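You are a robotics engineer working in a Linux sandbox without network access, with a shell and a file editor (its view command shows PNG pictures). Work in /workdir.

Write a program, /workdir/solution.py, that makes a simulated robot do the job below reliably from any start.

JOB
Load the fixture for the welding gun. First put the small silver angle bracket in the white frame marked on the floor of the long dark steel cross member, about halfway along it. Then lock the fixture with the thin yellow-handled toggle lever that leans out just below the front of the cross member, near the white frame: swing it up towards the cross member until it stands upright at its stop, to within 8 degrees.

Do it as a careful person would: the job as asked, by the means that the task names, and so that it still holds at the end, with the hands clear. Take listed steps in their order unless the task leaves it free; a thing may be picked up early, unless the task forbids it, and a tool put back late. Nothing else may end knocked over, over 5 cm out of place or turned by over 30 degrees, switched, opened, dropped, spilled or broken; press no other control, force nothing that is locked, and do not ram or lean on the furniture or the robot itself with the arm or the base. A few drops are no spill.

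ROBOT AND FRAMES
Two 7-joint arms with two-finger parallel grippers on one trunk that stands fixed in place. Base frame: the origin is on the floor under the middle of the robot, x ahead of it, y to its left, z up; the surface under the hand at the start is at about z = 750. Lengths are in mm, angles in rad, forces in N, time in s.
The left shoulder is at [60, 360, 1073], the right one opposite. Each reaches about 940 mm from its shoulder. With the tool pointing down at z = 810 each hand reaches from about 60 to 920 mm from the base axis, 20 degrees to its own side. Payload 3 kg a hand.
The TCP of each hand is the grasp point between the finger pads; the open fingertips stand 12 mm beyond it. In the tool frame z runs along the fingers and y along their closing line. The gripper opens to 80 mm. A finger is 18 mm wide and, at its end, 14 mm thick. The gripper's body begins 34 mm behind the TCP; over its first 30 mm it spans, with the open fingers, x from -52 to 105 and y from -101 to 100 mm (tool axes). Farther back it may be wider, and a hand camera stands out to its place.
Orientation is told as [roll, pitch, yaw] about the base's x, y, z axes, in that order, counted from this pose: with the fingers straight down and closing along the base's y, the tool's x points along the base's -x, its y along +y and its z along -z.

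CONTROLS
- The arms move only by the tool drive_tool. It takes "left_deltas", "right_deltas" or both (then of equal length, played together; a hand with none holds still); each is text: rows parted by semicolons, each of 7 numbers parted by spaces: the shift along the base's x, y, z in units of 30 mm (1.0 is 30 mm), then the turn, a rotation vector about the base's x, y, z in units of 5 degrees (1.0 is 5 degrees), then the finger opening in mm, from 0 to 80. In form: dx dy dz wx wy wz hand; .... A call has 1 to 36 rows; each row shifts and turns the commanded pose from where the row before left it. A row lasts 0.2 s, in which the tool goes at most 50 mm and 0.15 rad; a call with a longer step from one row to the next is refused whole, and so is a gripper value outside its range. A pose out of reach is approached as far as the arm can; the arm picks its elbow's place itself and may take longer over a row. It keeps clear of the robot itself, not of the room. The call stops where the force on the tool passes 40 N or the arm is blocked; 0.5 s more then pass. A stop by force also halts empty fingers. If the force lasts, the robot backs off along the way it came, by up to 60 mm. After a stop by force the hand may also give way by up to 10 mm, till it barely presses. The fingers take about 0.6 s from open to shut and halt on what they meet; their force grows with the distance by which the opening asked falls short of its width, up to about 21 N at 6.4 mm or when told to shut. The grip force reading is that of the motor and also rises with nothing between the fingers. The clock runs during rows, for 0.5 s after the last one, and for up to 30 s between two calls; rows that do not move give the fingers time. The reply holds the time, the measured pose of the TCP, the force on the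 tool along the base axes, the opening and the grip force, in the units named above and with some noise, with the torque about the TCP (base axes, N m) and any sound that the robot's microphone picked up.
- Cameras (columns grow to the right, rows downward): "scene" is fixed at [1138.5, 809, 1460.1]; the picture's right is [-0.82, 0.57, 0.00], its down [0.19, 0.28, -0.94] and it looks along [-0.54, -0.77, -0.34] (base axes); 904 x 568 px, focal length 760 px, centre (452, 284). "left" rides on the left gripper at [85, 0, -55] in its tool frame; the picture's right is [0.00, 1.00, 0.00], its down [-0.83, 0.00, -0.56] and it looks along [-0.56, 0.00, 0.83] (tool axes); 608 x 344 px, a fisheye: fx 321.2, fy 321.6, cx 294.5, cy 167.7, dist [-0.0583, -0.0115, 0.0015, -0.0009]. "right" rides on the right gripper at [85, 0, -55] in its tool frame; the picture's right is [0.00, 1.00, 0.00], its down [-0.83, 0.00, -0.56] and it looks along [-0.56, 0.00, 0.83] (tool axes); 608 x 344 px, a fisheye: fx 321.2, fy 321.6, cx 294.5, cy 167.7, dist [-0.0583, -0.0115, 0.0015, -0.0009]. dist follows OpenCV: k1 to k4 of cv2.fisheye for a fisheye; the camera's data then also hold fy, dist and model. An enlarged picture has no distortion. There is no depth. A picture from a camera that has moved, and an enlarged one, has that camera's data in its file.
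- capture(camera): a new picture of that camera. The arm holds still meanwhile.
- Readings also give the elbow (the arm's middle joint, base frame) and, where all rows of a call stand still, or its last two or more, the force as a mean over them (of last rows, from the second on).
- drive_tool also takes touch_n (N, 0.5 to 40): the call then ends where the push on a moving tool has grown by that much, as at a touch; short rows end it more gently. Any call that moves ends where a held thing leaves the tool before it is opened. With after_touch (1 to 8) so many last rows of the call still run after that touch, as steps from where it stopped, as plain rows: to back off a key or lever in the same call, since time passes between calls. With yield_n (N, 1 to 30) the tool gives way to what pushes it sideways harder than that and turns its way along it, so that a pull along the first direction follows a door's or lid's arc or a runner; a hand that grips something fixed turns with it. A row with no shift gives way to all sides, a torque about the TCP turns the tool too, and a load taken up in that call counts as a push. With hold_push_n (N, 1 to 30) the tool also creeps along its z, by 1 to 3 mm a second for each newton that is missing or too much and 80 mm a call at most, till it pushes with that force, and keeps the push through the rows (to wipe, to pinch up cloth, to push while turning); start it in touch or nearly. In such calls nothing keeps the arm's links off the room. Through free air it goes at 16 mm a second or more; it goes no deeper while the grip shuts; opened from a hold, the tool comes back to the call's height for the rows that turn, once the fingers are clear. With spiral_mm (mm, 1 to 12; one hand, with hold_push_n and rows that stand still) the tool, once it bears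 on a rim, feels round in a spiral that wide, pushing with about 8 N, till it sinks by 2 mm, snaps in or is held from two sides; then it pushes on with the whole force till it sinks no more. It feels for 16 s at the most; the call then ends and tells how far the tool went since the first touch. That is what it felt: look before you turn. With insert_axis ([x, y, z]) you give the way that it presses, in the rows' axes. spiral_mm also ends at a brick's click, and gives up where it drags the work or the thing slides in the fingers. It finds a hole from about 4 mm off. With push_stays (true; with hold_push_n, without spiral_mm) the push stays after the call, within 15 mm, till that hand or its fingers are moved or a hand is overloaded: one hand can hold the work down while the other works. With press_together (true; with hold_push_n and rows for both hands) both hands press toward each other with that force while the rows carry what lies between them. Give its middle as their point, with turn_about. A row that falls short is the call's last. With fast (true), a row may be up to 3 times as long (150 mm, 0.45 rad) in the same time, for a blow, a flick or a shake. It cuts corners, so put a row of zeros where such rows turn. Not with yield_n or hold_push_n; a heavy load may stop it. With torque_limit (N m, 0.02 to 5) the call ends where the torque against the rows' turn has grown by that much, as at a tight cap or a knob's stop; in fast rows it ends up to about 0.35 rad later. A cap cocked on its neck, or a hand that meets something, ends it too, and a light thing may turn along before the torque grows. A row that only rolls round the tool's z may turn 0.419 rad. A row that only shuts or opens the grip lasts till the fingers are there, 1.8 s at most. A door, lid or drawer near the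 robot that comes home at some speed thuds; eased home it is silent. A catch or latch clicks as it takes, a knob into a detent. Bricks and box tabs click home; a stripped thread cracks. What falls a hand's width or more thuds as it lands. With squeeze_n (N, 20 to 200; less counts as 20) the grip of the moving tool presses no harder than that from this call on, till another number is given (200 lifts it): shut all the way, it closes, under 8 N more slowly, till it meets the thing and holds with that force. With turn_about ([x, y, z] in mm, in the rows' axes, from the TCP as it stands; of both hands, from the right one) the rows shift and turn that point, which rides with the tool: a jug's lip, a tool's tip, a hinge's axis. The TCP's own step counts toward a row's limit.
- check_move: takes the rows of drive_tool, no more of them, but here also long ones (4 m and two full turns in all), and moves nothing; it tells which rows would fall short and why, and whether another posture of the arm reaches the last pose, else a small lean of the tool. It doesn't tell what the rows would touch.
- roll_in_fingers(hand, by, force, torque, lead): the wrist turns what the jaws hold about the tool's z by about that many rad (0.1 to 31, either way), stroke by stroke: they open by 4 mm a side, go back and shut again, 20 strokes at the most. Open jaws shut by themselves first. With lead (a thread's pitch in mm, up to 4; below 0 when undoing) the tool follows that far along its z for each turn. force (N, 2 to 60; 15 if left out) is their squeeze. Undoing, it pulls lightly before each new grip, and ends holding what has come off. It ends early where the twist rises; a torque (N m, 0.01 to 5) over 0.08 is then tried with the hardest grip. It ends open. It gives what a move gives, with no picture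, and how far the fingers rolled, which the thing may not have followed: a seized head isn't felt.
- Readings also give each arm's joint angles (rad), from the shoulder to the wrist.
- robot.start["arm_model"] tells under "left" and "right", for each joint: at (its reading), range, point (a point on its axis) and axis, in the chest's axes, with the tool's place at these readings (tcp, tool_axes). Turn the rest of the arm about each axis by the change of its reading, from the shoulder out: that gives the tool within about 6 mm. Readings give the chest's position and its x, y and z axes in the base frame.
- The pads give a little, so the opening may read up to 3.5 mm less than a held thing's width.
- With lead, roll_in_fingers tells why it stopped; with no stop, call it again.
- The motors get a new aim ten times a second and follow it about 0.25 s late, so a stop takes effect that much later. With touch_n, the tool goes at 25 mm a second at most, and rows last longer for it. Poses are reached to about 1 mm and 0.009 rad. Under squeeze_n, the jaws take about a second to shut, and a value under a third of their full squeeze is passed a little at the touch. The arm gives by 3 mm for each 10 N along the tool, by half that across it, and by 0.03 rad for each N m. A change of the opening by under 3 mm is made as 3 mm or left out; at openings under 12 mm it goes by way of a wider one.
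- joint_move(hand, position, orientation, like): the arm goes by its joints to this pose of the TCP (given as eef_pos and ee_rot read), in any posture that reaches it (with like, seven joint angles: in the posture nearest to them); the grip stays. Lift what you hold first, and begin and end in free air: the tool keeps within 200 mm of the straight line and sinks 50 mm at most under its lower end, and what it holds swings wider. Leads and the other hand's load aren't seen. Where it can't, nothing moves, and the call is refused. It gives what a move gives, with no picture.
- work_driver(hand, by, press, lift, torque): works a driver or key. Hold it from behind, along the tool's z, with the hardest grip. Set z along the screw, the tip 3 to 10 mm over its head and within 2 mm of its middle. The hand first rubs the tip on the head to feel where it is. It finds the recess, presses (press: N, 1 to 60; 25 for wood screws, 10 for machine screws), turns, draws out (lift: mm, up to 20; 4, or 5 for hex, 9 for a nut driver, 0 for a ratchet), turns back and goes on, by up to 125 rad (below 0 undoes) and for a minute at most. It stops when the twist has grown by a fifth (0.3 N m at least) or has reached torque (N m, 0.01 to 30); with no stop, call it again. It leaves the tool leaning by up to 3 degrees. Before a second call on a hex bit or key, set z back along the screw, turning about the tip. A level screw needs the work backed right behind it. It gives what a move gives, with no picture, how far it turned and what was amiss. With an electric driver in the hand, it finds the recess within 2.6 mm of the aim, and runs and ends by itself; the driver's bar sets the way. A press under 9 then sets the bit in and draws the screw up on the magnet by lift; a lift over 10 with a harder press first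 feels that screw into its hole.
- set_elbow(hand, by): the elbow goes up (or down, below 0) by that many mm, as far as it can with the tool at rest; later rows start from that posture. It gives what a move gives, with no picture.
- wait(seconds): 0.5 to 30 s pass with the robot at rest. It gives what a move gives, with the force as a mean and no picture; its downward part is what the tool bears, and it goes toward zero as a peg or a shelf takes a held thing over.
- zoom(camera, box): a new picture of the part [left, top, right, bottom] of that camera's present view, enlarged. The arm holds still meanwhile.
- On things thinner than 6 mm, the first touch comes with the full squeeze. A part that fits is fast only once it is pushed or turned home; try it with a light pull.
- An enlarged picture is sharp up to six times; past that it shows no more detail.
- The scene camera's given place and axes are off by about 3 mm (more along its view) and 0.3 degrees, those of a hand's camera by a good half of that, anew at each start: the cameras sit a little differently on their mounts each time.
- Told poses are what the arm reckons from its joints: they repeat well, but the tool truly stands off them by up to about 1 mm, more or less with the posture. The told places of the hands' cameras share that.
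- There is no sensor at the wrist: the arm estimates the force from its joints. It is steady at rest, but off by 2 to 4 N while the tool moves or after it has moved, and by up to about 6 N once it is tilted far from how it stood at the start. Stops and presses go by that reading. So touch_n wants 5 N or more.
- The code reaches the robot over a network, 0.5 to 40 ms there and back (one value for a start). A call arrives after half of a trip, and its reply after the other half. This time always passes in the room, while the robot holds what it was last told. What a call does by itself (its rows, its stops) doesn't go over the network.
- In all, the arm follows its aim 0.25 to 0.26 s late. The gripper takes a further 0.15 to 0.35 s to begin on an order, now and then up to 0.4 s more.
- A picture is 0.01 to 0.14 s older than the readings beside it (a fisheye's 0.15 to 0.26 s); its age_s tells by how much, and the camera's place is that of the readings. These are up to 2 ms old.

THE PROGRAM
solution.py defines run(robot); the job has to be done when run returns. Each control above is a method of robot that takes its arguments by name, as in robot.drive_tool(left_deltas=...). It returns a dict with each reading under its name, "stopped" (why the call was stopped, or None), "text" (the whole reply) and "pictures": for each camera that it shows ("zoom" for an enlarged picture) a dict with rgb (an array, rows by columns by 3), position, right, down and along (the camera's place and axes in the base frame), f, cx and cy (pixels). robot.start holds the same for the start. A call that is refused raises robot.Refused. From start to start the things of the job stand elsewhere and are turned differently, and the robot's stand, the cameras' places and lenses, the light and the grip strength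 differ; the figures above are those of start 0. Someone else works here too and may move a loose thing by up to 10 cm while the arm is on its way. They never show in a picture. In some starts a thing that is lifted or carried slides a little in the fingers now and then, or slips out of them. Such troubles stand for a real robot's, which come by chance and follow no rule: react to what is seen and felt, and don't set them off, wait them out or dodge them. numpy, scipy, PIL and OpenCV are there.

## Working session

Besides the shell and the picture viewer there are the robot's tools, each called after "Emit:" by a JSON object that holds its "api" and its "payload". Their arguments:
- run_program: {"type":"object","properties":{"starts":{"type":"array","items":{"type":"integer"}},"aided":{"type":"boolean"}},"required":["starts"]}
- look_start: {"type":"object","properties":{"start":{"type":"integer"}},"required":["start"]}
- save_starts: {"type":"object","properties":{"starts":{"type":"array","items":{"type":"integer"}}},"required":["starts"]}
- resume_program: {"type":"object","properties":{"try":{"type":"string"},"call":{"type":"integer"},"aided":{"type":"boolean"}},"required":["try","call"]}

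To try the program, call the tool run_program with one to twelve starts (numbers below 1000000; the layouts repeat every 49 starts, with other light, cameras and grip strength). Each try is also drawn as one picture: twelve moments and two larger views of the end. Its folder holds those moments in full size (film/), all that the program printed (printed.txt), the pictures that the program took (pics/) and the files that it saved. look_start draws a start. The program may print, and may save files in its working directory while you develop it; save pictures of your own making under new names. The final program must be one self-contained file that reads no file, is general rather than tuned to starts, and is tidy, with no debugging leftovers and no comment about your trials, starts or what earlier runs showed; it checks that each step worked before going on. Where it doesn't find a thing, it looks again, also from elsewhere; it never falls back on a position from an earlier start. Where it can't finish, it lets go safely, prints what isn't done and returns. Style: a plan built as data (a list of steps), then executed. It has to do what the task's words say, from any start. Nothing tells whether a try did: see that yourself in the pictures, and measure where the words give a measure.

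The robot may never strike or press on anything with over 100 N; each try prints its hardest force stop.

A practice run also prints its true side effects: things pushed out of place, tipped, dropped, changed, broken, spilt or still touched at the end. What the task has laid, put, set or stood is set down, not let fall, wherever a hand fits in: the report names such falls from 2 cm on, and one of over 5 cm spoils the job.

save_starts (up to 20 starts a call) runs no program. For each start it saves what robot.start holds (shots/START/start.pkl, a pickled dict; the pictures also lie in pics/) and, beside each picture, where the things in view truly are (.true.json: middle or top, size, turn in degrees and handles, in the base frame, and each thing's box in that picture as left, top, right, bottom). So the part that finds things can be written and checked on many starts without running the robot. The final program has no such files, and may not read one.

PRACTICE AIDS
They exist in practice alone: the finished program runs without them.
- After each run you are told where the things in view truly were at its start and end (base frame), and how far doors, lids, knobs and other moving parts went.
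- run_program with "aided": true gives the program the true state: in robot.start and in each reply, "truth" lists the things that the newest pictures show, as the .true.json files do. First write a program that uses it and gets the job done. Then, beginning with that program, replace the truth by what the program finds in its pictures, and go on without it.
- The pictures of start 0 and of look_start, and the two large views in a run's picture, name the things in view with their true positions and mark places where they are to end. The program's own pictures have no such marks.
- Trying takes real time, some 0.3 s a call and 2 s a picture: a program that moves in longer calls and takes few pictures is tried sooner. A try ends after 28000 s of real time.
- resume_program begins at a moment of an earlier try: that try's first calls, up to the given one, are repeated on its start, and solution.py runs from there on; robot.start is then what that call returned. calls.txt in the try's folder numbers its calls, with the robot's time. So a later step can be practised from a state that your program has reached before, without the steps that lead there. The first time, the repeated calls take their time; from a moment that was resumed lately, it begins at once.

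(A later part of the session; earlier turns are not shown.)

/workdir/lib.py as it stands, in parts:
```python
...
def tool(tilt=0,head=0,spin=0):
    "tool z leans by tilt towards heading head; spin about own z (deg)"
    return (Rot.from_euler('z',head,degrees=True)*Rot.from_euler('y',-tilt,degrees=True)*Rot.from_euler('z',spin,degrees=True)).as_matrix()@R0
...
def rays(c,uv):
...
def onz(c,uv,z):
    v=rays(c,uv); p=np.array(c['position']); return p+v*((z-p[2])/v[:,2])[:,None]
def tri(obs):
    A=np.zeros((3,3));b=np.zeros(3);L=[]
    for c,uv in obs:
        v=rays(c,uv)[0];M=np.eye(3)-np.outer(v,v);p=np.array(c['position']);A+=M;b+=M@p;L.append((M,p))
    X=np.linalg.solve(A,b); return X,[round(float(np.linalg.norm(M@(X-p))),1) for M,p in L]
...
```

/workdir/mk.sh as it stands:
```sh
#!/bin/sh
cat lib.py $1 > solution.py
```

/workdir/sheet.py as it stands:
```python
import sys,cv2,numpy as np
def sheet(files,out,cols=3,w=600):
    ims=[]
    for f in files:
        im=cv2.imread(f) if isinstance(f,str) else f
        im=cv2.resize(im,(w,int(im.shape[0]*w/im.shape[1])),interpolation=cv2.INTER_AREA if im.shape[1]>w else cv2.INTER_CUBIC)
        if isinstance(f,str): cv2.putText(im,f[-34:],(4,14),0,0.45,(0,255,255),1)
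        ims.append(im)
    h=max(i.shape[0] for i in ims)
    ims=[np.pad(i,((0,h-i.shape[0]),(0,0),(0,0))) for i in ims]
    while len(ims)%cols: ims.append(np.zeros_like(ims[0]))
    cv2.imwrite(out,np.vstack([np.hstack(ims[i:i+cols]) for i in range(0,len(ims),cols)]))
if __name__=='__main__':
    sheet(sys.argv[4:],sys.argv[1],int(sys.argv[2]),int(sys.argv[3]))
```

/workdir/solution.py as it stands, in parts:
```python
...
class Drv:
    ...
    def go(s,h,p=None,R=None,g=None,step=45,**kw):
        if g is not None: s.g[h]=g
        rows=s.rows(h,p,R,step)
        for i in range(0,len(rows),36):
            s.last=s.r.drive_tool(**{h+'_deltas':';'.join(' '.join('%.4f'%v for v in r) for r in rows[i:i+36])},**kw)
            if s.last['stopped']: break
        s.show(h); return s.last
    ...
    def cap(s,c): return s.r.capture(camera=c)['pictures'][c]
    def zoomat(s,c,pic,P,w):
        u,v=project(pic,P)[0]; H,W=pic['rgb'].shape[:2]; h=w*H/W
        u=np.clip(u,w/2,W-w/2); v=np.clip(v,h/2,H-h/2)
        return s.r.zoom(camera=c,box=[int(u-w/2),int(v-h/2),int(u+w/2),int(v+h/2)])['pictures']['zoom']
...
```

View /workdir/v/b.png

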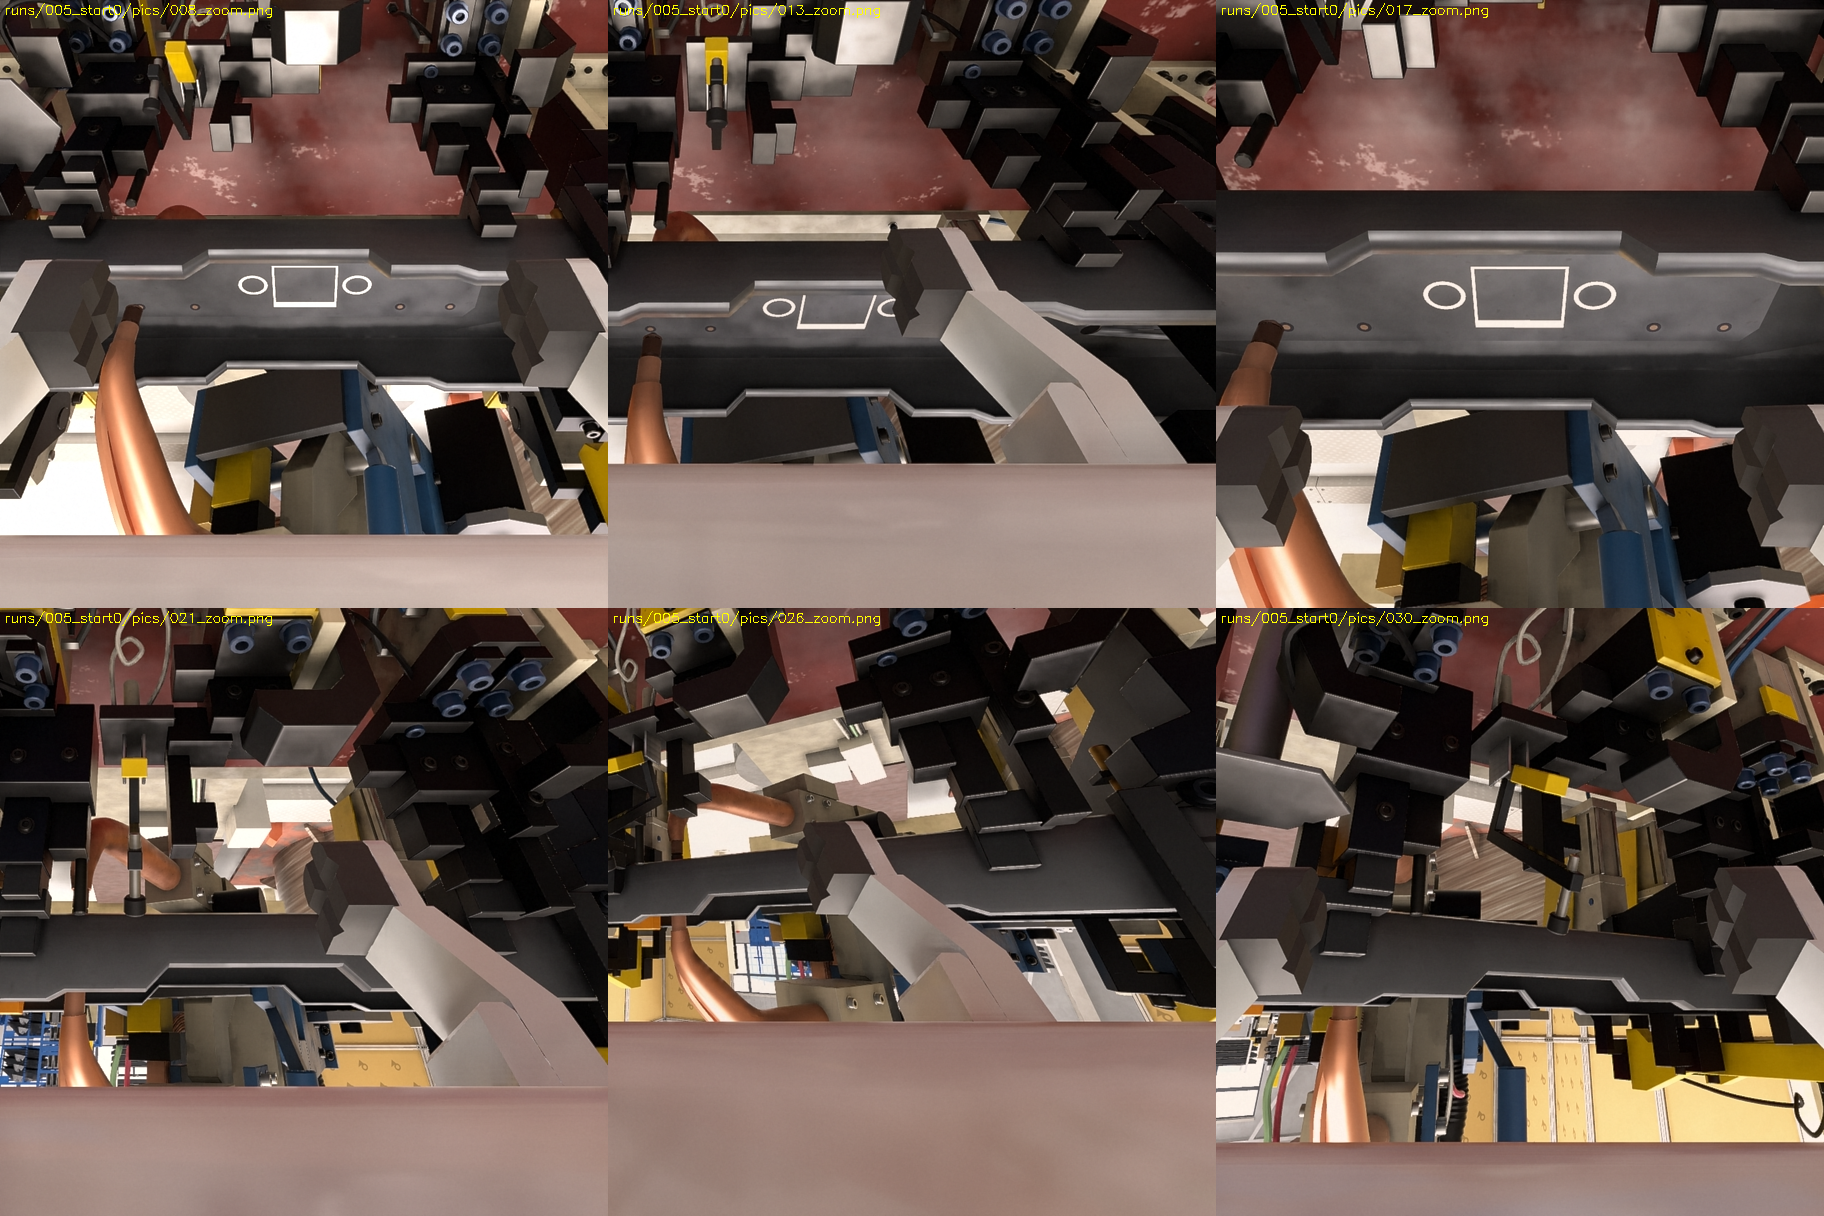

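```bash
cd /workdir; cat > t2.py <<'E'
from lib import *
import json
P='runs/005_start0/pics/'
def cam(n): return json.load(open(P+n+'.json'))
tiles={'008':(0,0),'013':(608,0),'017':(1216,0),'021':(0,608),'026':(608,608),'030':(1216,608)}
def T(name,**o):
    obs=[]
    for k,(u,v) in o.items():
        k=k[1:]; ox,oy=tiles[k]; obs.append((cam(k+'_zoom'),((u-ox),(v-oy))))
    X,e=tri(obs); print(name,X.round(1),e)
T('notch low -y front',_008=(209,249),_013=(756,281),_017=(1369,231),_021=(169,964),_030=(1484,974))
T('notch low +y front',_008=(369,249),_017=(1622,232),_021=(340,963),_030=(1623,979))
T('notch high -y front',_008=(183,264),_013=(729,310),_017=(1330,253),_021=(141,990),_030=(1458,995))
T('notch high +y front',_008=(394,264),_017=(1658,254),_021=(374,988),_030=(1642,1001))
T('back notch -y',_008=(227,363),_013=(746,390),_017=(1411,400))
T('frame far -y',_008=(274,307),_013=(798,329),_017=(1476,327))
T('frame far +y',_008=(336,307),_013=(866,329),_017=(1563,327))
T('frame near -y',_008=(272,266),_017=(1471,267))
T('electrode',_008=(135,307),_013=(652,335),_017=(1270,322))
for n,uv in (('017',[(255,267),(352,267),(347,327),(260,327),(228,295),(379,295),(208,295),(249,295),(300,321),(300,269.5)]),):
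    print(onz(cam(n+'_zoom'),uv,1043).round(1))
E
python3 t2.py
cat > kin.py <<'E'
from lib import *
from scipy.optimize import least_squares
S=pickle.load(open('shots/0/start.pkl','rb')); AM=S['arm_model']; CH=np.array([0,0,1073.])
def fk(h,q,pts=False):
    m=AM[h]; R=np.eye(3); t=np.zeros(3); PP=[]
    for i in range(7):
        a=np.array(m['axis'][i]); a/=np.linalg.norm(a); p=np.array(m['point'][i]); PP.append(R@p+t+CH)
        Ri=Rot.from_rotvec(a*(q[i]-m['at'][i])).as_matrix(); t=t+R@(p-Ri@p); R=R@Ri
    o=(R@np.array(m['tcp'])+t+CH, R@np.array(m['tool_axes']).T)
    return o+(np.array(PP),) if pts else o
def ik(h,p,R,q0,w=0.5):
    lo,hi=np.array(AM[h]['range']).T; q0=np.clip(q0,lo+1e-3,hi-1e-3)
    def f(q):
        a,b=fk(h,q); return np.r_[a-p,300*Rot.from_matrix(b@R.T).as_rotvec(),w*(q-q0)]
    r=least_squares(f,q0,bounds=(lo,hi)); return r.x,np.linalg.norm(r.fun[:6])
if __name__=='__main__':
    for q4 in (0.105,0.3,0.467,0.6,0.8):
        q=np.array(AM['left']['at']); q[3]=q4; p,R,P=fk('left',q,1); print(q4,np.linalg.norm(P[4]-P[0]),R.T@(P[4]-p))
    for y in (170,220,320,420):
      for z in (1065,1080,1110):
        for spin in (0,180):
          out=[]
          for tilt in range(30,95,10):
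            R=tool(tilt,0,spin); best=1e9
            tcp=np.array([990,y,z]); 
            for a in np.radians(np.arange(0,360,3)):
                best=min(best,np.linalg.norm(tcp-107*0*R[:,2]-100*R[:,2]-107*0+88*(np.cos(a)*R[:,0]+np.sin(a)*R[:,1])-107*R[:,2]-[60,360,1073]))
            out.append((tilt,round(best)))
        print(y,z,out)
E
python3 kin.py
```

```text
notch low -y front [ 882.5  141.3 1076.2] [1.2, 2.0, 0.4, 1.5, 4.3]
notch low +y front [ 882.8  271.2 1075.6] [1.0, 0.7, 0.4, 1.4]
notch high -y front [ 885.5  122.3 1091.4] [3.2, 2.6, 2.7, 1.6, 3.8]
notch high +y front [ 881.7  288.8 1091.9] [1.1, 1.6, 1.8, 1.4]
back notch -y [1047.2  141.5 1075.2] [0.6, 1.0, 0.5]
frame far -y [1001.6  188.8 1044. ] [0.5, 1.1, 0.7]
frame far +y [1000.9  250.2 1044.4] [0.3, 1.1, 0.8]
frame near -y [ 950.   187.7 1036. ] [0.2, 0.2]
electrode [ 967.7   62.2 1067.5] [0.9, 0.9, 0.8]
[[ 942.8  188.4 1043. ]
 [ 942.6  249.8 1043. ]
 [1003.8  250.1 1043. ]
 [1004.   188.4 1043. ]
 [ 969.7  168.9 1043. ]
 [ 969.4  269.4 1043. ]
 [ 969.8  155.6 1043. ]
 [ 969.7  182.9 1043. ]
 [ 997.1  216.8 1043. ]
 [ 945.   216.9 1043. ]]
0.105 707.6222959610695 [  87.46341   10.14716 -206.96544]
0.3 716.7961039213836 [  87.46341   10.14716 -206.96544]
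0.467 719.2884545956072 [  87.46341   10.14716 -206.96544]
0.6 717.7180626380438 [  87.46341   10.14716 -206.96544]
0.8 709.4410132630071 [  87.46341   10.14716 -206.96544]
170 1065 [(30, 782), (40, 757), (50, 738), (60, 728), (70, 724), (80, 727), (90, 730)]
170 1080 [(30, 784), (40, 759), (50, 740), (60, 728), (70, 724), (80, 727), (90, 730)]
170 1110 [(30, 791), (40, 764), (50, 743), (60, 730), (70, 725), (80, 727), (90, 731)]
220 1065 [(30, 772), (40, 747), (50, 729), (60, 718), (70, 716), (80, 720), (90, 725)]
220 1080 [(30, 775), (40, 749), (50, 730), (60, 719), (70, 716), (80, 720), (90, 725)]
220 1110 [(30, 781), (40, 754), (50, 734), (60, 721), (70, 716), (80, 719), (90, 725)]
320 1065 [(30, 762), (40, 737), (50, 718), (60, 708), (70, 706), (80, 714), (90, 725)]
320 1080 [(30, 765), (40, 739), (50, 720), (60, 708), (70, 706), (80, 713), (90, 725)]
320 1110 [(30, 771), (40, 744), (50, 723), (60, 711), (70, 707), (80, 712), (90, 724)]
420 1065 [(30, 763), (40, 738), (50, 719), (60, 709), (70, 708), (80, 714), (90, 724)]
420 1080 [(30, 766), (40, 740), (50, 721), (60, 710), (70, 707), (80, 713), (90, 724)]
420 1110 [(30, 772), (40, 745), (50, 724), (60, 712), (70, 708), (80, 712), (90, 723)]
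```

```bash
cd /workdir; cat > e2.py <<'E'
def run(robot):
    d=Drv(robot)
    print(robot.check_move(left_deltas='10 0 0 0 0 0 80; 10 0 0 0 0 0 80')['text'])
    d.go('right',[450,-300,1300])
    d.go('left',[500,250,1200],tool(0))
    pic=d.cap('right')
    d.go('right',[500,-80,1250],tool(40,90,0))
    for yaw,g in ((0,80),(-45,80),(-90,50),(-135,50),(-180,0)):
        d.go('left',[500,250,1200],tool(0,yaw),g=g)
        d.go('left')
        pic=d.cap('right'); d.zoomat('right',pic,[500,250,1260],260)
        d.zoomat('scene',robot.start['pictures']['scene'],[500,250,1250],360)
        print(d.last['text'])
    d.go('right',[450,-300,1300],tool(0))
    d.go('left',[800,220,1250],tool(20,0,-180),g=80)
    for p,R in (([900,220,1200],tool(50,0,-180)),([920,220,1160],tool(55,0,-180)),([880,120,1170],tool(50,0,-180)),([880,320,1170],tool(50,0,-180))):
        d.go('left',p,R); pic=d.cap('left'); d.zoomat('left',pic,[930,220,1060],300)
        d.zoomat('scene',robot.start['pictures']['scene'],[900,220,1150],450)
E
./mk.sh e2.py; sed -i 's/\[500,-80,1250\],tool(40,90,0)/[500,-60,1230],tool(50,90,0)/' solution.py
```

```text
(no output)
```

Emit:
{"api": "run_program", "payload": {"starts": [0], "aided": true}}

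```text
start 0: the program ran to its end; ended at 30 s after 48 calls; force stops 0; side effects: none; picture: runs/006_start0/film.png
truly, at the start (base frame, mm): reinforcing bracket middle [320.0, -85.0, 775.0], turned -90.0 degrees; white frame in the cross member top [970.0, 220.0, 1043.0], turned -90.0 degrees; yellow toggle lever middle [779.0, 116.0, 992.0], turned to 60.0 degrees (shut 0.0, open 60.0)
truly, at the end (base frame, mm): reinforcing bracket middle [320.0, -85.0, 775.0], turned -90.0 degrees; white frame in the cross member top [970.0, 220.0, 1043.0], turned -90.0 degrees; yellow toggle lever middle [779.0, 116.0, 992.0], turned to 60.0 degrees (shut 0.0, open 60.0); steel cross member middle [970.0, 200.0, 1070.0], turned -90.0 degrees; green weld button middle [1096.0, 301.0, 1295.0], slid to -0.0 (shut 0.0, open 4.0); inner left clamp arm middle [1043.0, 506.0, 1121.0], turned to -0.4 degrees (shut -3.0, open 100.0); white jaw button middle [1107.0, 278.0, 1295.0], slid to -0.0 (shut 0.0, open 4.0); outer left clamp arm middle [1034.0, 660.0, 1113.0], turned to -0.4 degrees (shut -3.0, open 100.0); upper electrode arm middle [1237.0, 181.0, 1172.0], turned to 0.0 degrees (shut -11.0, open 4.0)
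truly, parts that move: yellow toggle lever turns from 0 (shut) to 60 (open) degrees: 60 at the start, 60 to 60 on the way, 60 at the end; green weld button slides from 0 (shut) to 4 (open) mm: -0 at the start, -0 to -0 on the way, -0 at the end; white jaw button slides from 0 (shut) to 4 (open) mm: -0 at the start, -0 to -0 on the way, -0 at the end; inner left clamp arm turns from -3 (shut) to 100 (open) degrees: -0.4 at the start, -0.4 to -0.4 on the way, -0.4 at the end; inner right clamp arm turns from -3 (shut) to 100 (open) degrees: -0.4 at the start, -0.4 to -0.4 on the way, -0.4 at the end; upper electrode arm turns from -11 (shut) to 4 (open) degrees: 0 at the start, 0 to 0 on the way, 0 at the end; outer right clamp arm turns from -3 (shut) to 100 (open) degrees: -0.4 at the start, -0.4 to -0.4 on the way, -0.4 at the end; outer left clamp arm turns from -3 (shut) to 100 (open) degrees: -0.4 at the start, -0.4 to -0.4 on the way, -0.4 at the end
 1398.0]
right_eef_pos: [501.4, -59.6, 1230.5]
right_ee_rot: [0.004, -0.874, 1.564]
right_ft_force: [1.6, 0.3, 1.1]
right_mean force: [1.66, 0.26, 1.06]
right_moment: [-0.24, -0.09, 0.44]
right_opening: 80.0
right_grip_force: 0.1
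right_joint angles: [0.764, -0.309, -0.33, 2.175, 0.831, 1.009, -1.508]
right_elbow: [63.1, -394.1, 1398.1]
left joints allow a turn about the tool's z of: [2.443, -4.363]
chest position: [0.1, 0.0, 1073.0]
chest axes: [[1.0, 0.0, 0.0], [0.0, 1.0, 0.0], [0.0, 0.0, 1.0]]
left t 17.2 [499.8, 250.2, 1200.3] [  0.2  -0.2 179.8] F [-0.7, -1.0, 1.4] o 0.0 q [0.51, -0.347, -0.225, 2.096, -0.073, 1.388, -2.834] None []
left t 17.9 [499.8, 250.3, 1200.3] [   0.2   -0.2 -179.9] F [-1.1, -1.1, 1.4] o 0.0 q [0.508, -0.347, -0.225, 2.096, -0.073, 1.388, -2.829] None []
t: 17.9
left_eef_pos: [499.8, 250.3, 1200.3]
left_ee_rot: [0.004, -0.003, -3.14]
left_ft_force: [-1.1, -1.1, 1.4]
left_mean force: [-0.99, -1.19, 1.38]
left_moment: [0.11, -0.17, 0.01]
left_opening: 0.0
left_grip_force: 15.0
left_joint angles: [0.508, -0.347, -0.225, 2.096, -0.073, 1.388, -2.829]
left_elbow: [40.9, 391.9, 1397.8]
right_eef_pos: [501.4, -59.6, 1230.5]
right_ee_rot: [0.004, -0.874, 1.564]
right_ft_force: [1.6, 1.0, 0.9]
right_mean force: [1.56, 1.04, 0.94]
right_moment: [-0.26, -0.09, 0.45]
right_opening: 80.0
right_grip_force: 0.1
right_joint angles: [0.764, -0.309, -0.33, 2.175, 0.831, 1.009, -1.508]
right_elbow: [63.1, -394.1, 1398.1]
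left joints allow a turn about the tool's z of: [0.873, -5.061]
chest position: [0.1, 0.0, 1073.0]
chest axes: [[1.0, 0.0, 0.0], [0.0, 1.0, 0.0], [0.0, 0.0, 1.0]]
right t 21.3 [448.8, -299.7, 1299.2] [-0.2  0.   0.2] F [1.1, 0.9, 0.1] o 80.0 q [0.141, -0.471, 0.009, 1.96, 0.002, 1.655, 0.147] None []
left t 23.4 [800.2, 220.3, 1249.6] [ -0.2  19.8 179.9] F [-1.0, 0.2, 0.1] o 79.9 q [0.368, 0.504, -0.258, 1.023, 0.07, 1.286, -2.988] None []
left t 25.0 [900.1, 219.3, 1199.7] [ -0.2  50.2 179.9] F [1.0, 0.3, 0.2] o 79.9 q [0.407, 0.616, -0.326, 1.243, 0.028, 0.443, -2.937] None []
left t 25.8 [919.0, 220.1, 1164.2] [   0.3   55.1 -179.7] F [-0.1, 0.5, 0.0] o 79.9 q [0.389, 0.703, -0.321, 1.239, 0.021, 0.278, -2.911] None []
left t 27.8 [881.3, 121.2, 1166.6] [-1.000e-01  4.990e+01  1.799e+02] F [-0.2, 0.3, 1.2] o 79.9 q [0.606, 0.672, -0.44, 1.255, -0.035, 0.429, -2.744] None []
left t 29.5 [879.3, 319.3, 1170.1] [-1.000e-01  5.000e+01  1.794e+02] F [0.0, -0.4, 0.3] o 79.9 q [0.237, 0.496, -0.223, 1.496, 0.145, 0.29, -3.18] None []
```

```bash
cd /workdir; P=runs/006_start0/pics; head -12 runs/006_start0/printed.txt; ls $P/*.png | xargs -n1 basename | tr '\n' ' '; Z=($P/*zoom.png); python3 sheet.py v/a.png 3 608 ${Z[0]} ${Z[2]} ${Z[4]} ${Z[6]} ${Z[8]};  python3 sheet.py v/b.png 2 800 ${Z[1]} ${Z[3]} ${Z[5]} ${Z[7]} ${Z[11]} ${Z[13]}
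```

```text
left hand would fall short: row 1, 2 (row 1: the arm is stretched; short by 145.0 mm and 0.0 rad; no clear posture reaches the last pose from here)
right t 1.4 [450.5, -299.6, 1300.7] [0.2 0.  0.1] F [1.7, -0.1, 2.0] o 80.0 q [0.147, -0.468, 0.003, 1.951, 0.005, 1.656, 0.148] None []
left t 3.0 [499.9, 249.9, 1201.3] [0.  0.1 0. ] F [-1.3, 1.4, 1.5] o 80.0 q [0.082, -0.34, 0.138, 2.094, 0.047, 1.386, 0.204] None []
right t 6.1 [501.3, -59.5, 1231.0] [  0.  -50.1  90. ] F [0.3, -0.2, -0.3] o 80.0 q [0.764, -0.307, -0.332, 2.173, 0.831, 1.011, -1.511] None []
left t 6.8 [500.2, 250.5, 1200.4] [0. 0. 0.] F [-0.8, -0.5, -0.3] o 80.0 q [0.082, -0.342, 0.138, 2.098, 0.047, 1.382, 0.202] None []
left t 7.6 [500.1, 250.5, 1200.3] [0. 0. 0.] F [-0.8, -0.4, -0.4] o 80.0 q [0.082, -0.342, 0.138, 2.098, 0.047, 1.382, 0.202] None []
t: 7.6
left_eef_pos: [500.1, 250.5, 1200.3]
left_ee_rot: [0.0, 0.0, 0.0]
left_ft_force: [-0.8, -0.4, -0.4]
left_mean force: [-0.77, -0.48, -0.35]
left_moment: [0.15, 0.02, -0.18]
000_left.png 000_right.png 000_scene.png 004_right.png 009_right.png 010_zoom.png 011_zoom.png 014_right.png 015_zoom.png 016_zoom.png 020_right.png 021_zoom.png 022_zoom.png 025_right.png 026_zoom.png 027_zoom.png 031_right.png 032_zoom.png 033_zoom.png 038_left.png 039_zoom.png 040_zoom.png 042_left.png 043_zoom.png 044_zoom.png 046_left.png 047_zoom.png 048_zoom.png 051_left.png 052_zoom.png 053_zoom.png 
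```

View /workdir/v/a.png

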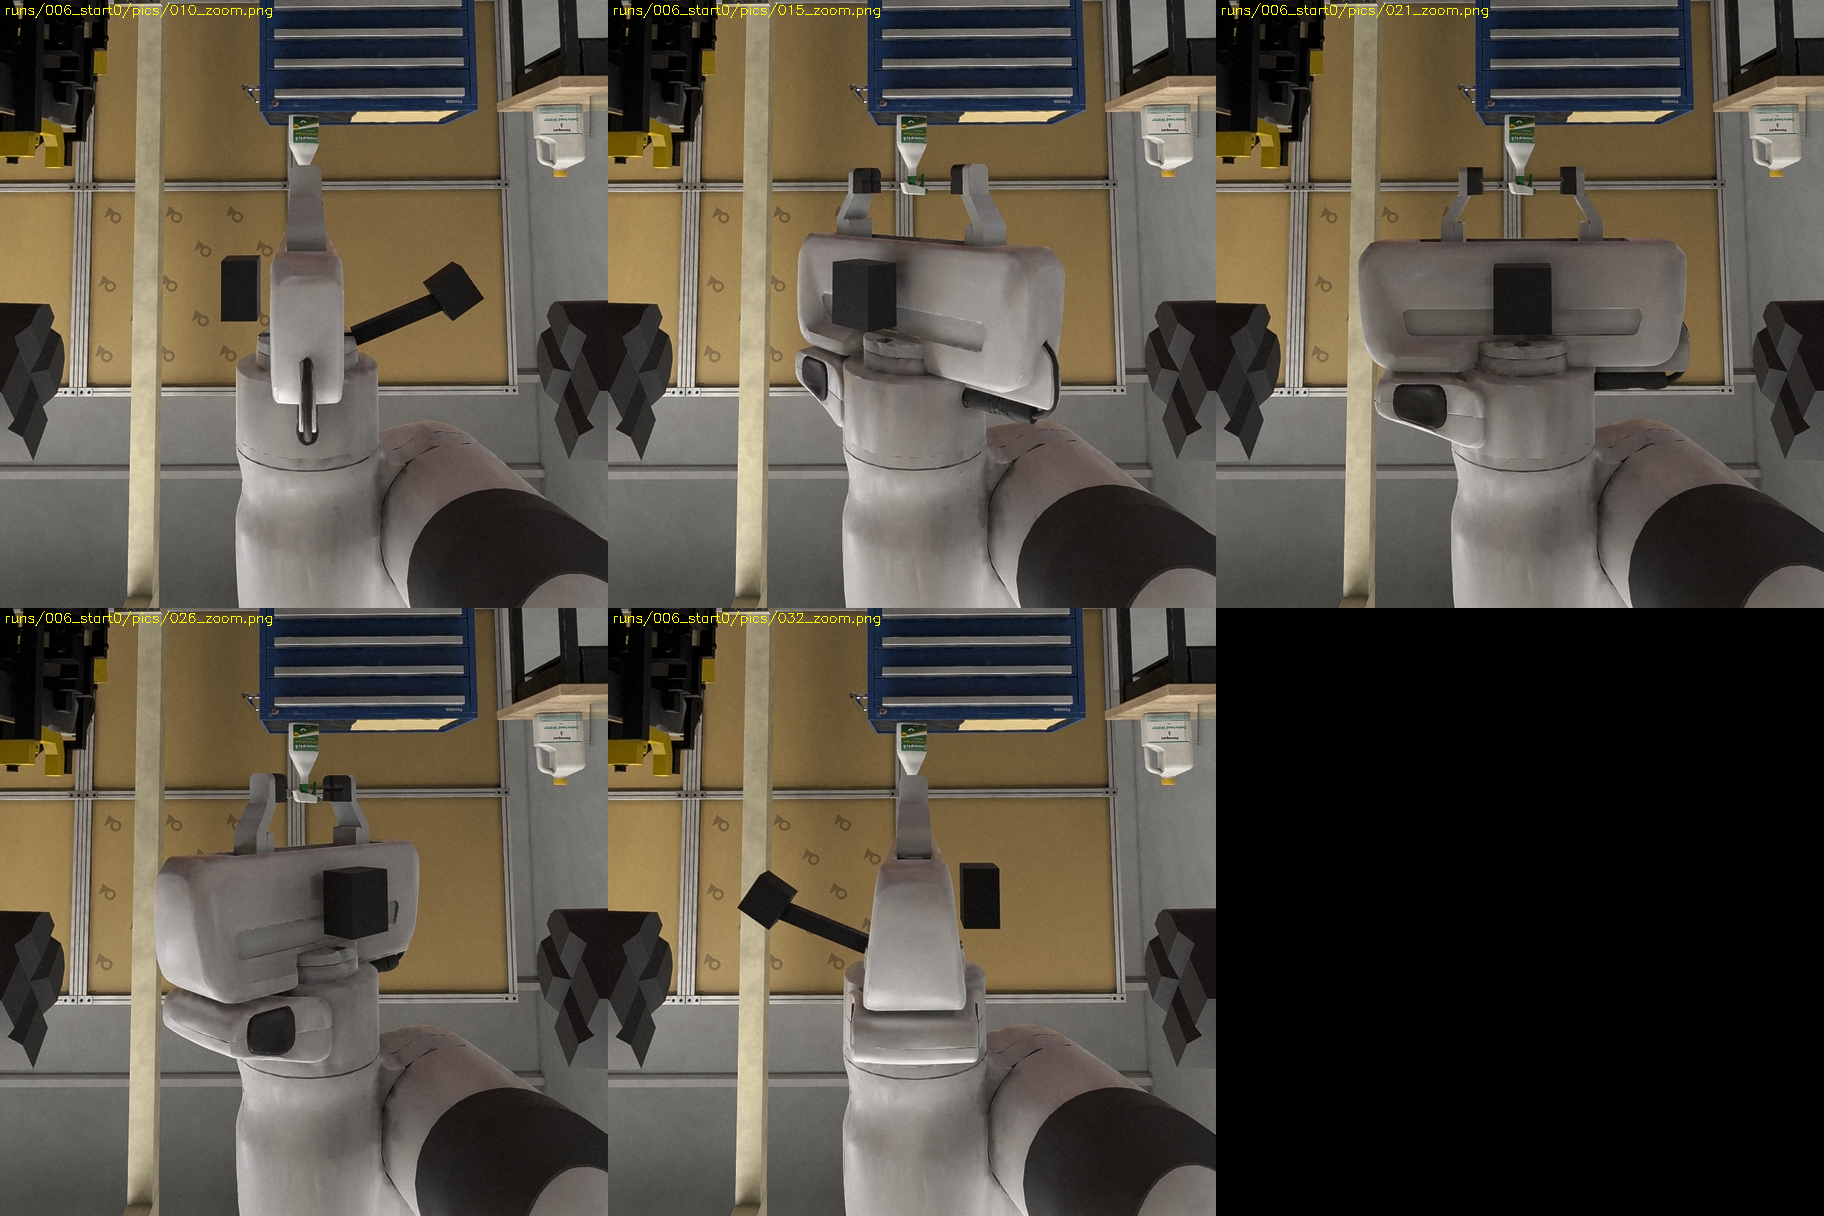

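View /workdir/v/b.png

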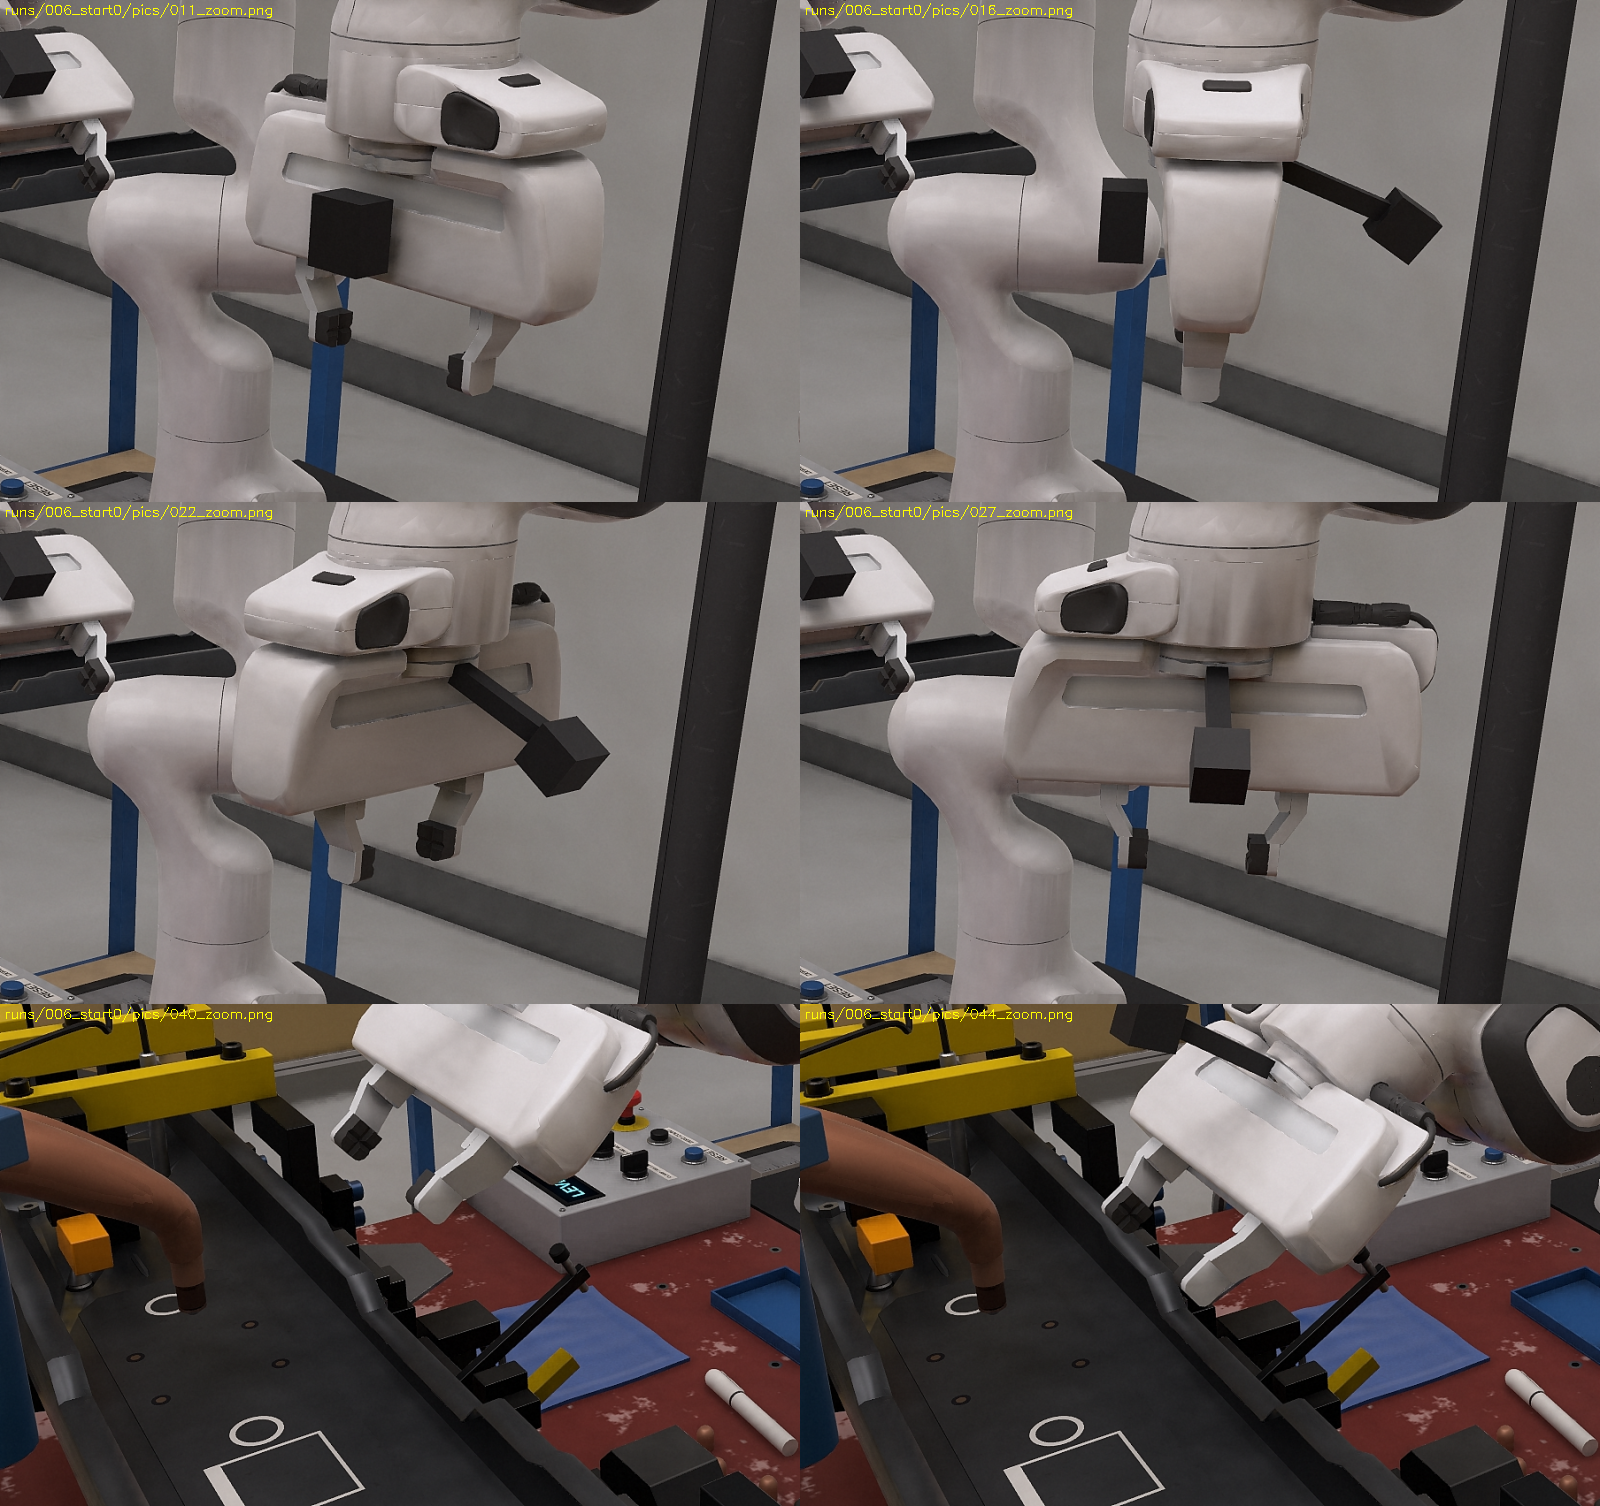

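```bash
cd /workdir; cat > t3.py <<'E'
from lib import *
import json
P='runs/006_start0/pics/'
def cam(n): return json.load(open(P+n+'.json'))
def ony(c,uv,y):
    v=rays(c,uv); p=np.array(c['position']); return p+v*((y-p[1])/v[:,1])[:,None]
c=cam('010_zoom'); tcp=np.array([500.1,250.5,1200.3])
for n,uv,y in (('box',[(221,261),(221,321),(256,261),(256,321)],233),('tip',[(290,166),(320,166)],200),('body',[(272,262),(342,262),(272,400),(342,400)],152),('flange',[(237,370),(378,370)],250),('cam',[(452,262),(483,298),(453,320),(424,282)],237)):
    print(n,(ony(c,uv,y)-tcp).round(1).tolist())
c=cam('021_zoom')
for n,uv,y in (('box',[(1494-1216,268),(1551-1216,268),(1494-1216,334)],198),('fingers',[(1460-1216,167),(1483-1216,167),(1483-1216,195),(1560-1216,167),(1560-1216,195),(1441-1216,238),(1600-1216,238),(1360-1216,260),(1686-1216,260),(1522-1216,240)],245)):
    print(n,(ony(c,uv,y)-tcp).round(1).tolist())
E
python3 t3.py; P=runs/006_start0/pics; python3 sheet.py v/a.png 3 608 $P/{039,043,047,052}_zoom.png $P/{038,042}_left.png
```

```text
box [[49.9, -17.5, 46.1], [49.6, -17.5, 81.5], [28.7, -17.5, 46.1], [28.5, -17.5, 81.5]]
tip [[7.5, -50.5, -10.3], [-9.4, -50.5, -10.3]]
body [[15.2, -98.5, 37.1], [-18.4, -98.5, 37.2], [15.0, -98.5, 100.9], [-17.9, -98.5, 100.9]]
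flange [[41.4, -0.5, 114.7], [-46.3, -0.5, 114.8]]
cam [[-90.9, -13.5, 47.3], [-109.2, -13.5, 68.8], [-90.6, -13.5, 81.8], [-73.5, -13.5, 59.2]]
box [[14.0, -52.5, 45.8], [-17.3, -52.5, 45.8], [14.0, -52.5, 81.1]]
fingers [[37.5, -5.5, -11.2], [22.9, -5.5, -11.2], [22.9, -5.5, 6.5], [-25.9, -5.5, -11.1], [-25.7, -5.5, 6.5], [49.1, -5.5, 33.2], [-50.5, -5.5, 33.3], [99.6, -5.5, 46.8], [-104.0, -5.5, 46.9], [-1.7, -5.5, 34.5]]
```

View /workdir/v/a.png

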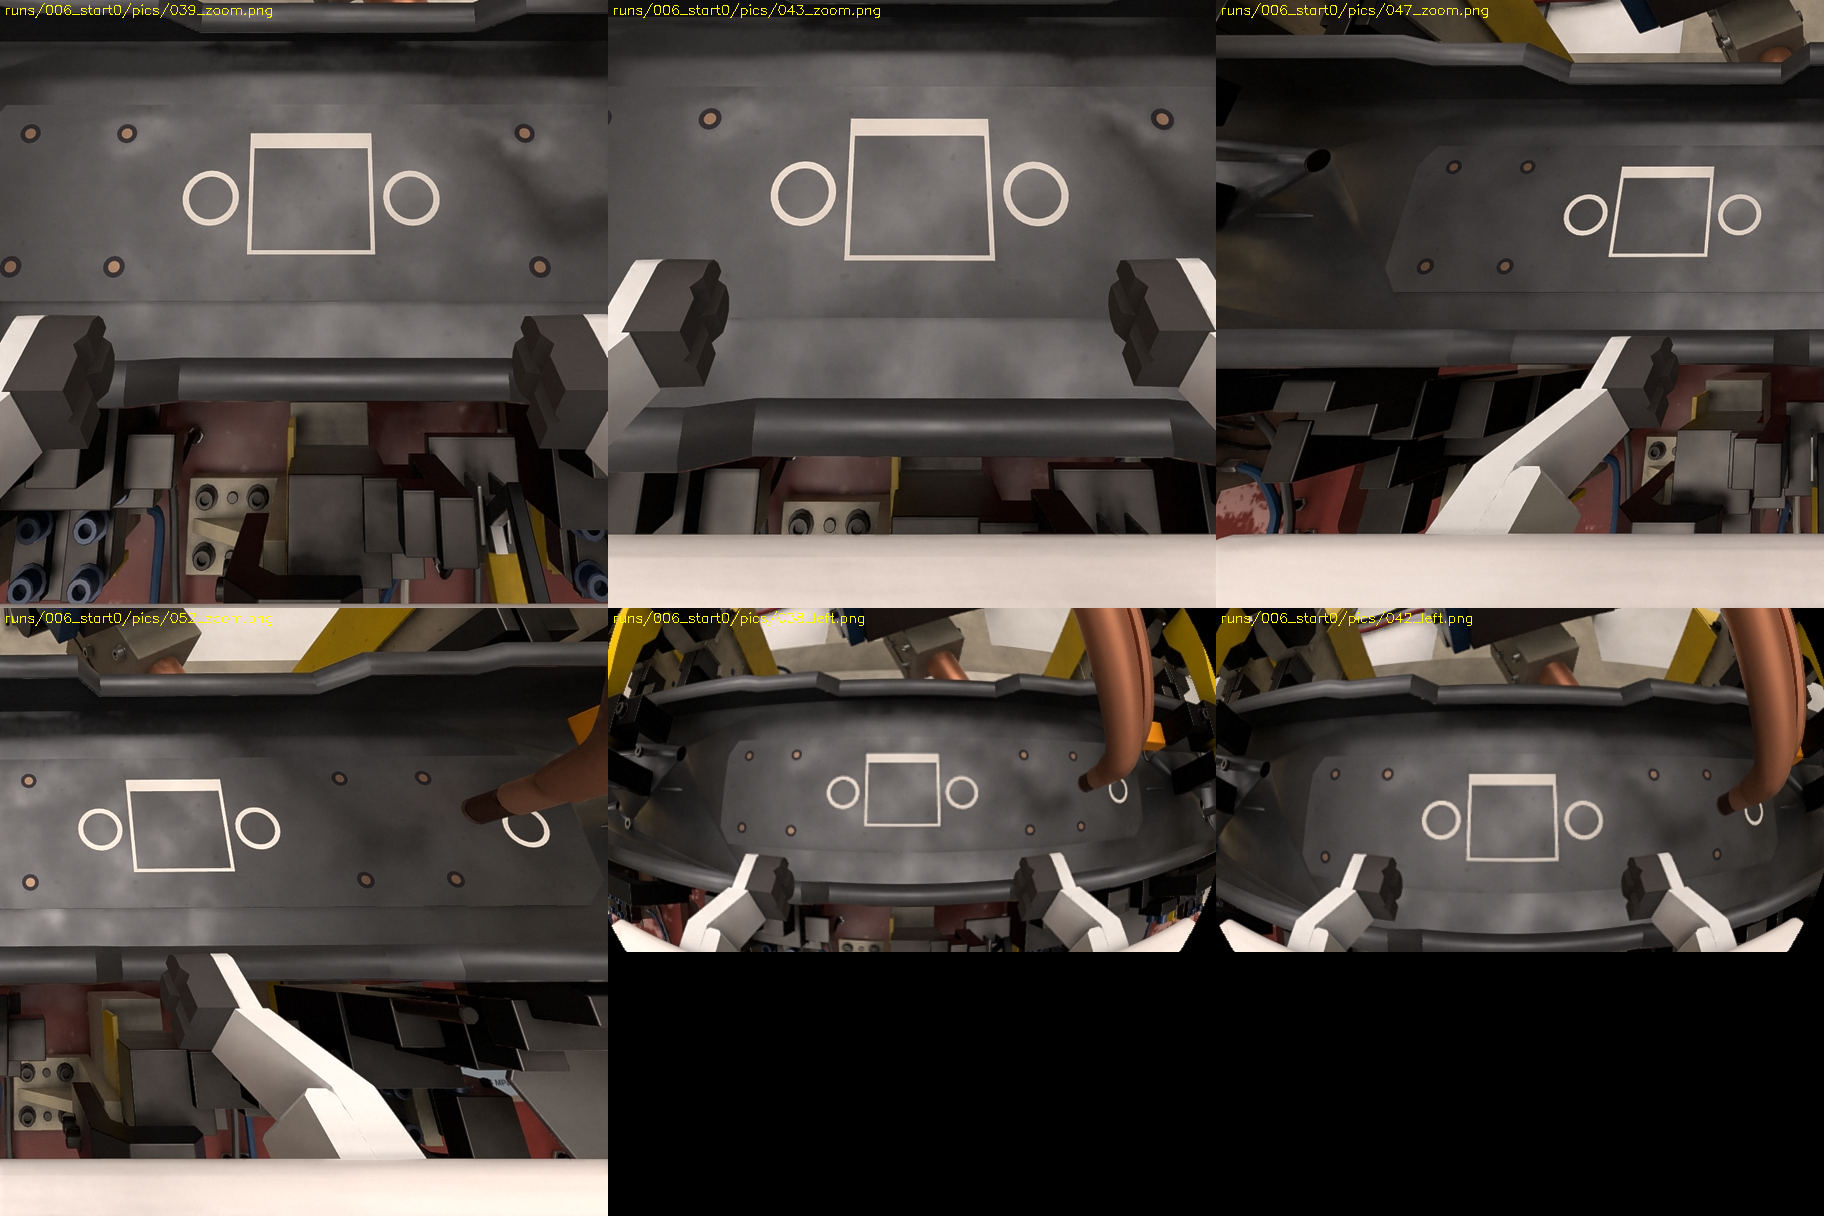

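```bash
cd /workdir; cat > e3.py <<'E'
def run(robot):
    d=Drv(robot)
    d.go('right',[450,-300,1300])
    d.go('left',[550,250,1300],tool(0,-90),g=50)
    d.go('left',[700,220,1280],tool(20,0,-179))
    d.go('left',[900,220,1180],tool(55,0,-180))
    for x,t in ((965,55),(975,55),(975,60),(985,65),(950,45),(930,80)):
        d.go('left',[x-10,220,1135],tool(t,0,-180))
        d.go('left',[x,220,1115],tool(t,0,-180))
        d.go('left',[x,220,1115],tool(t,0,-180))
        print('probe',x,t)
        r=d.go('left',[x,220,1062],tool(t,0,-180),touch_n=6,step=4); print(r['left_moment'])
        d.zoomat('scene',robot.start['pictures']['scene'],[930,220,1100],300)
        d.go('left',[x-10,220,1135],tool(t,0,-180))
    for t in (55,60,65):
        d.go('left',[950,170,1135],tool(t,0,-180))
        print('reach',t)
        print(d.go('left',[1000,170,1135],tool(t,0,-180),step=5)['text'][:0])
        d.go('left')
E
./mk.sh e3.py
```

```text
(no output)
```

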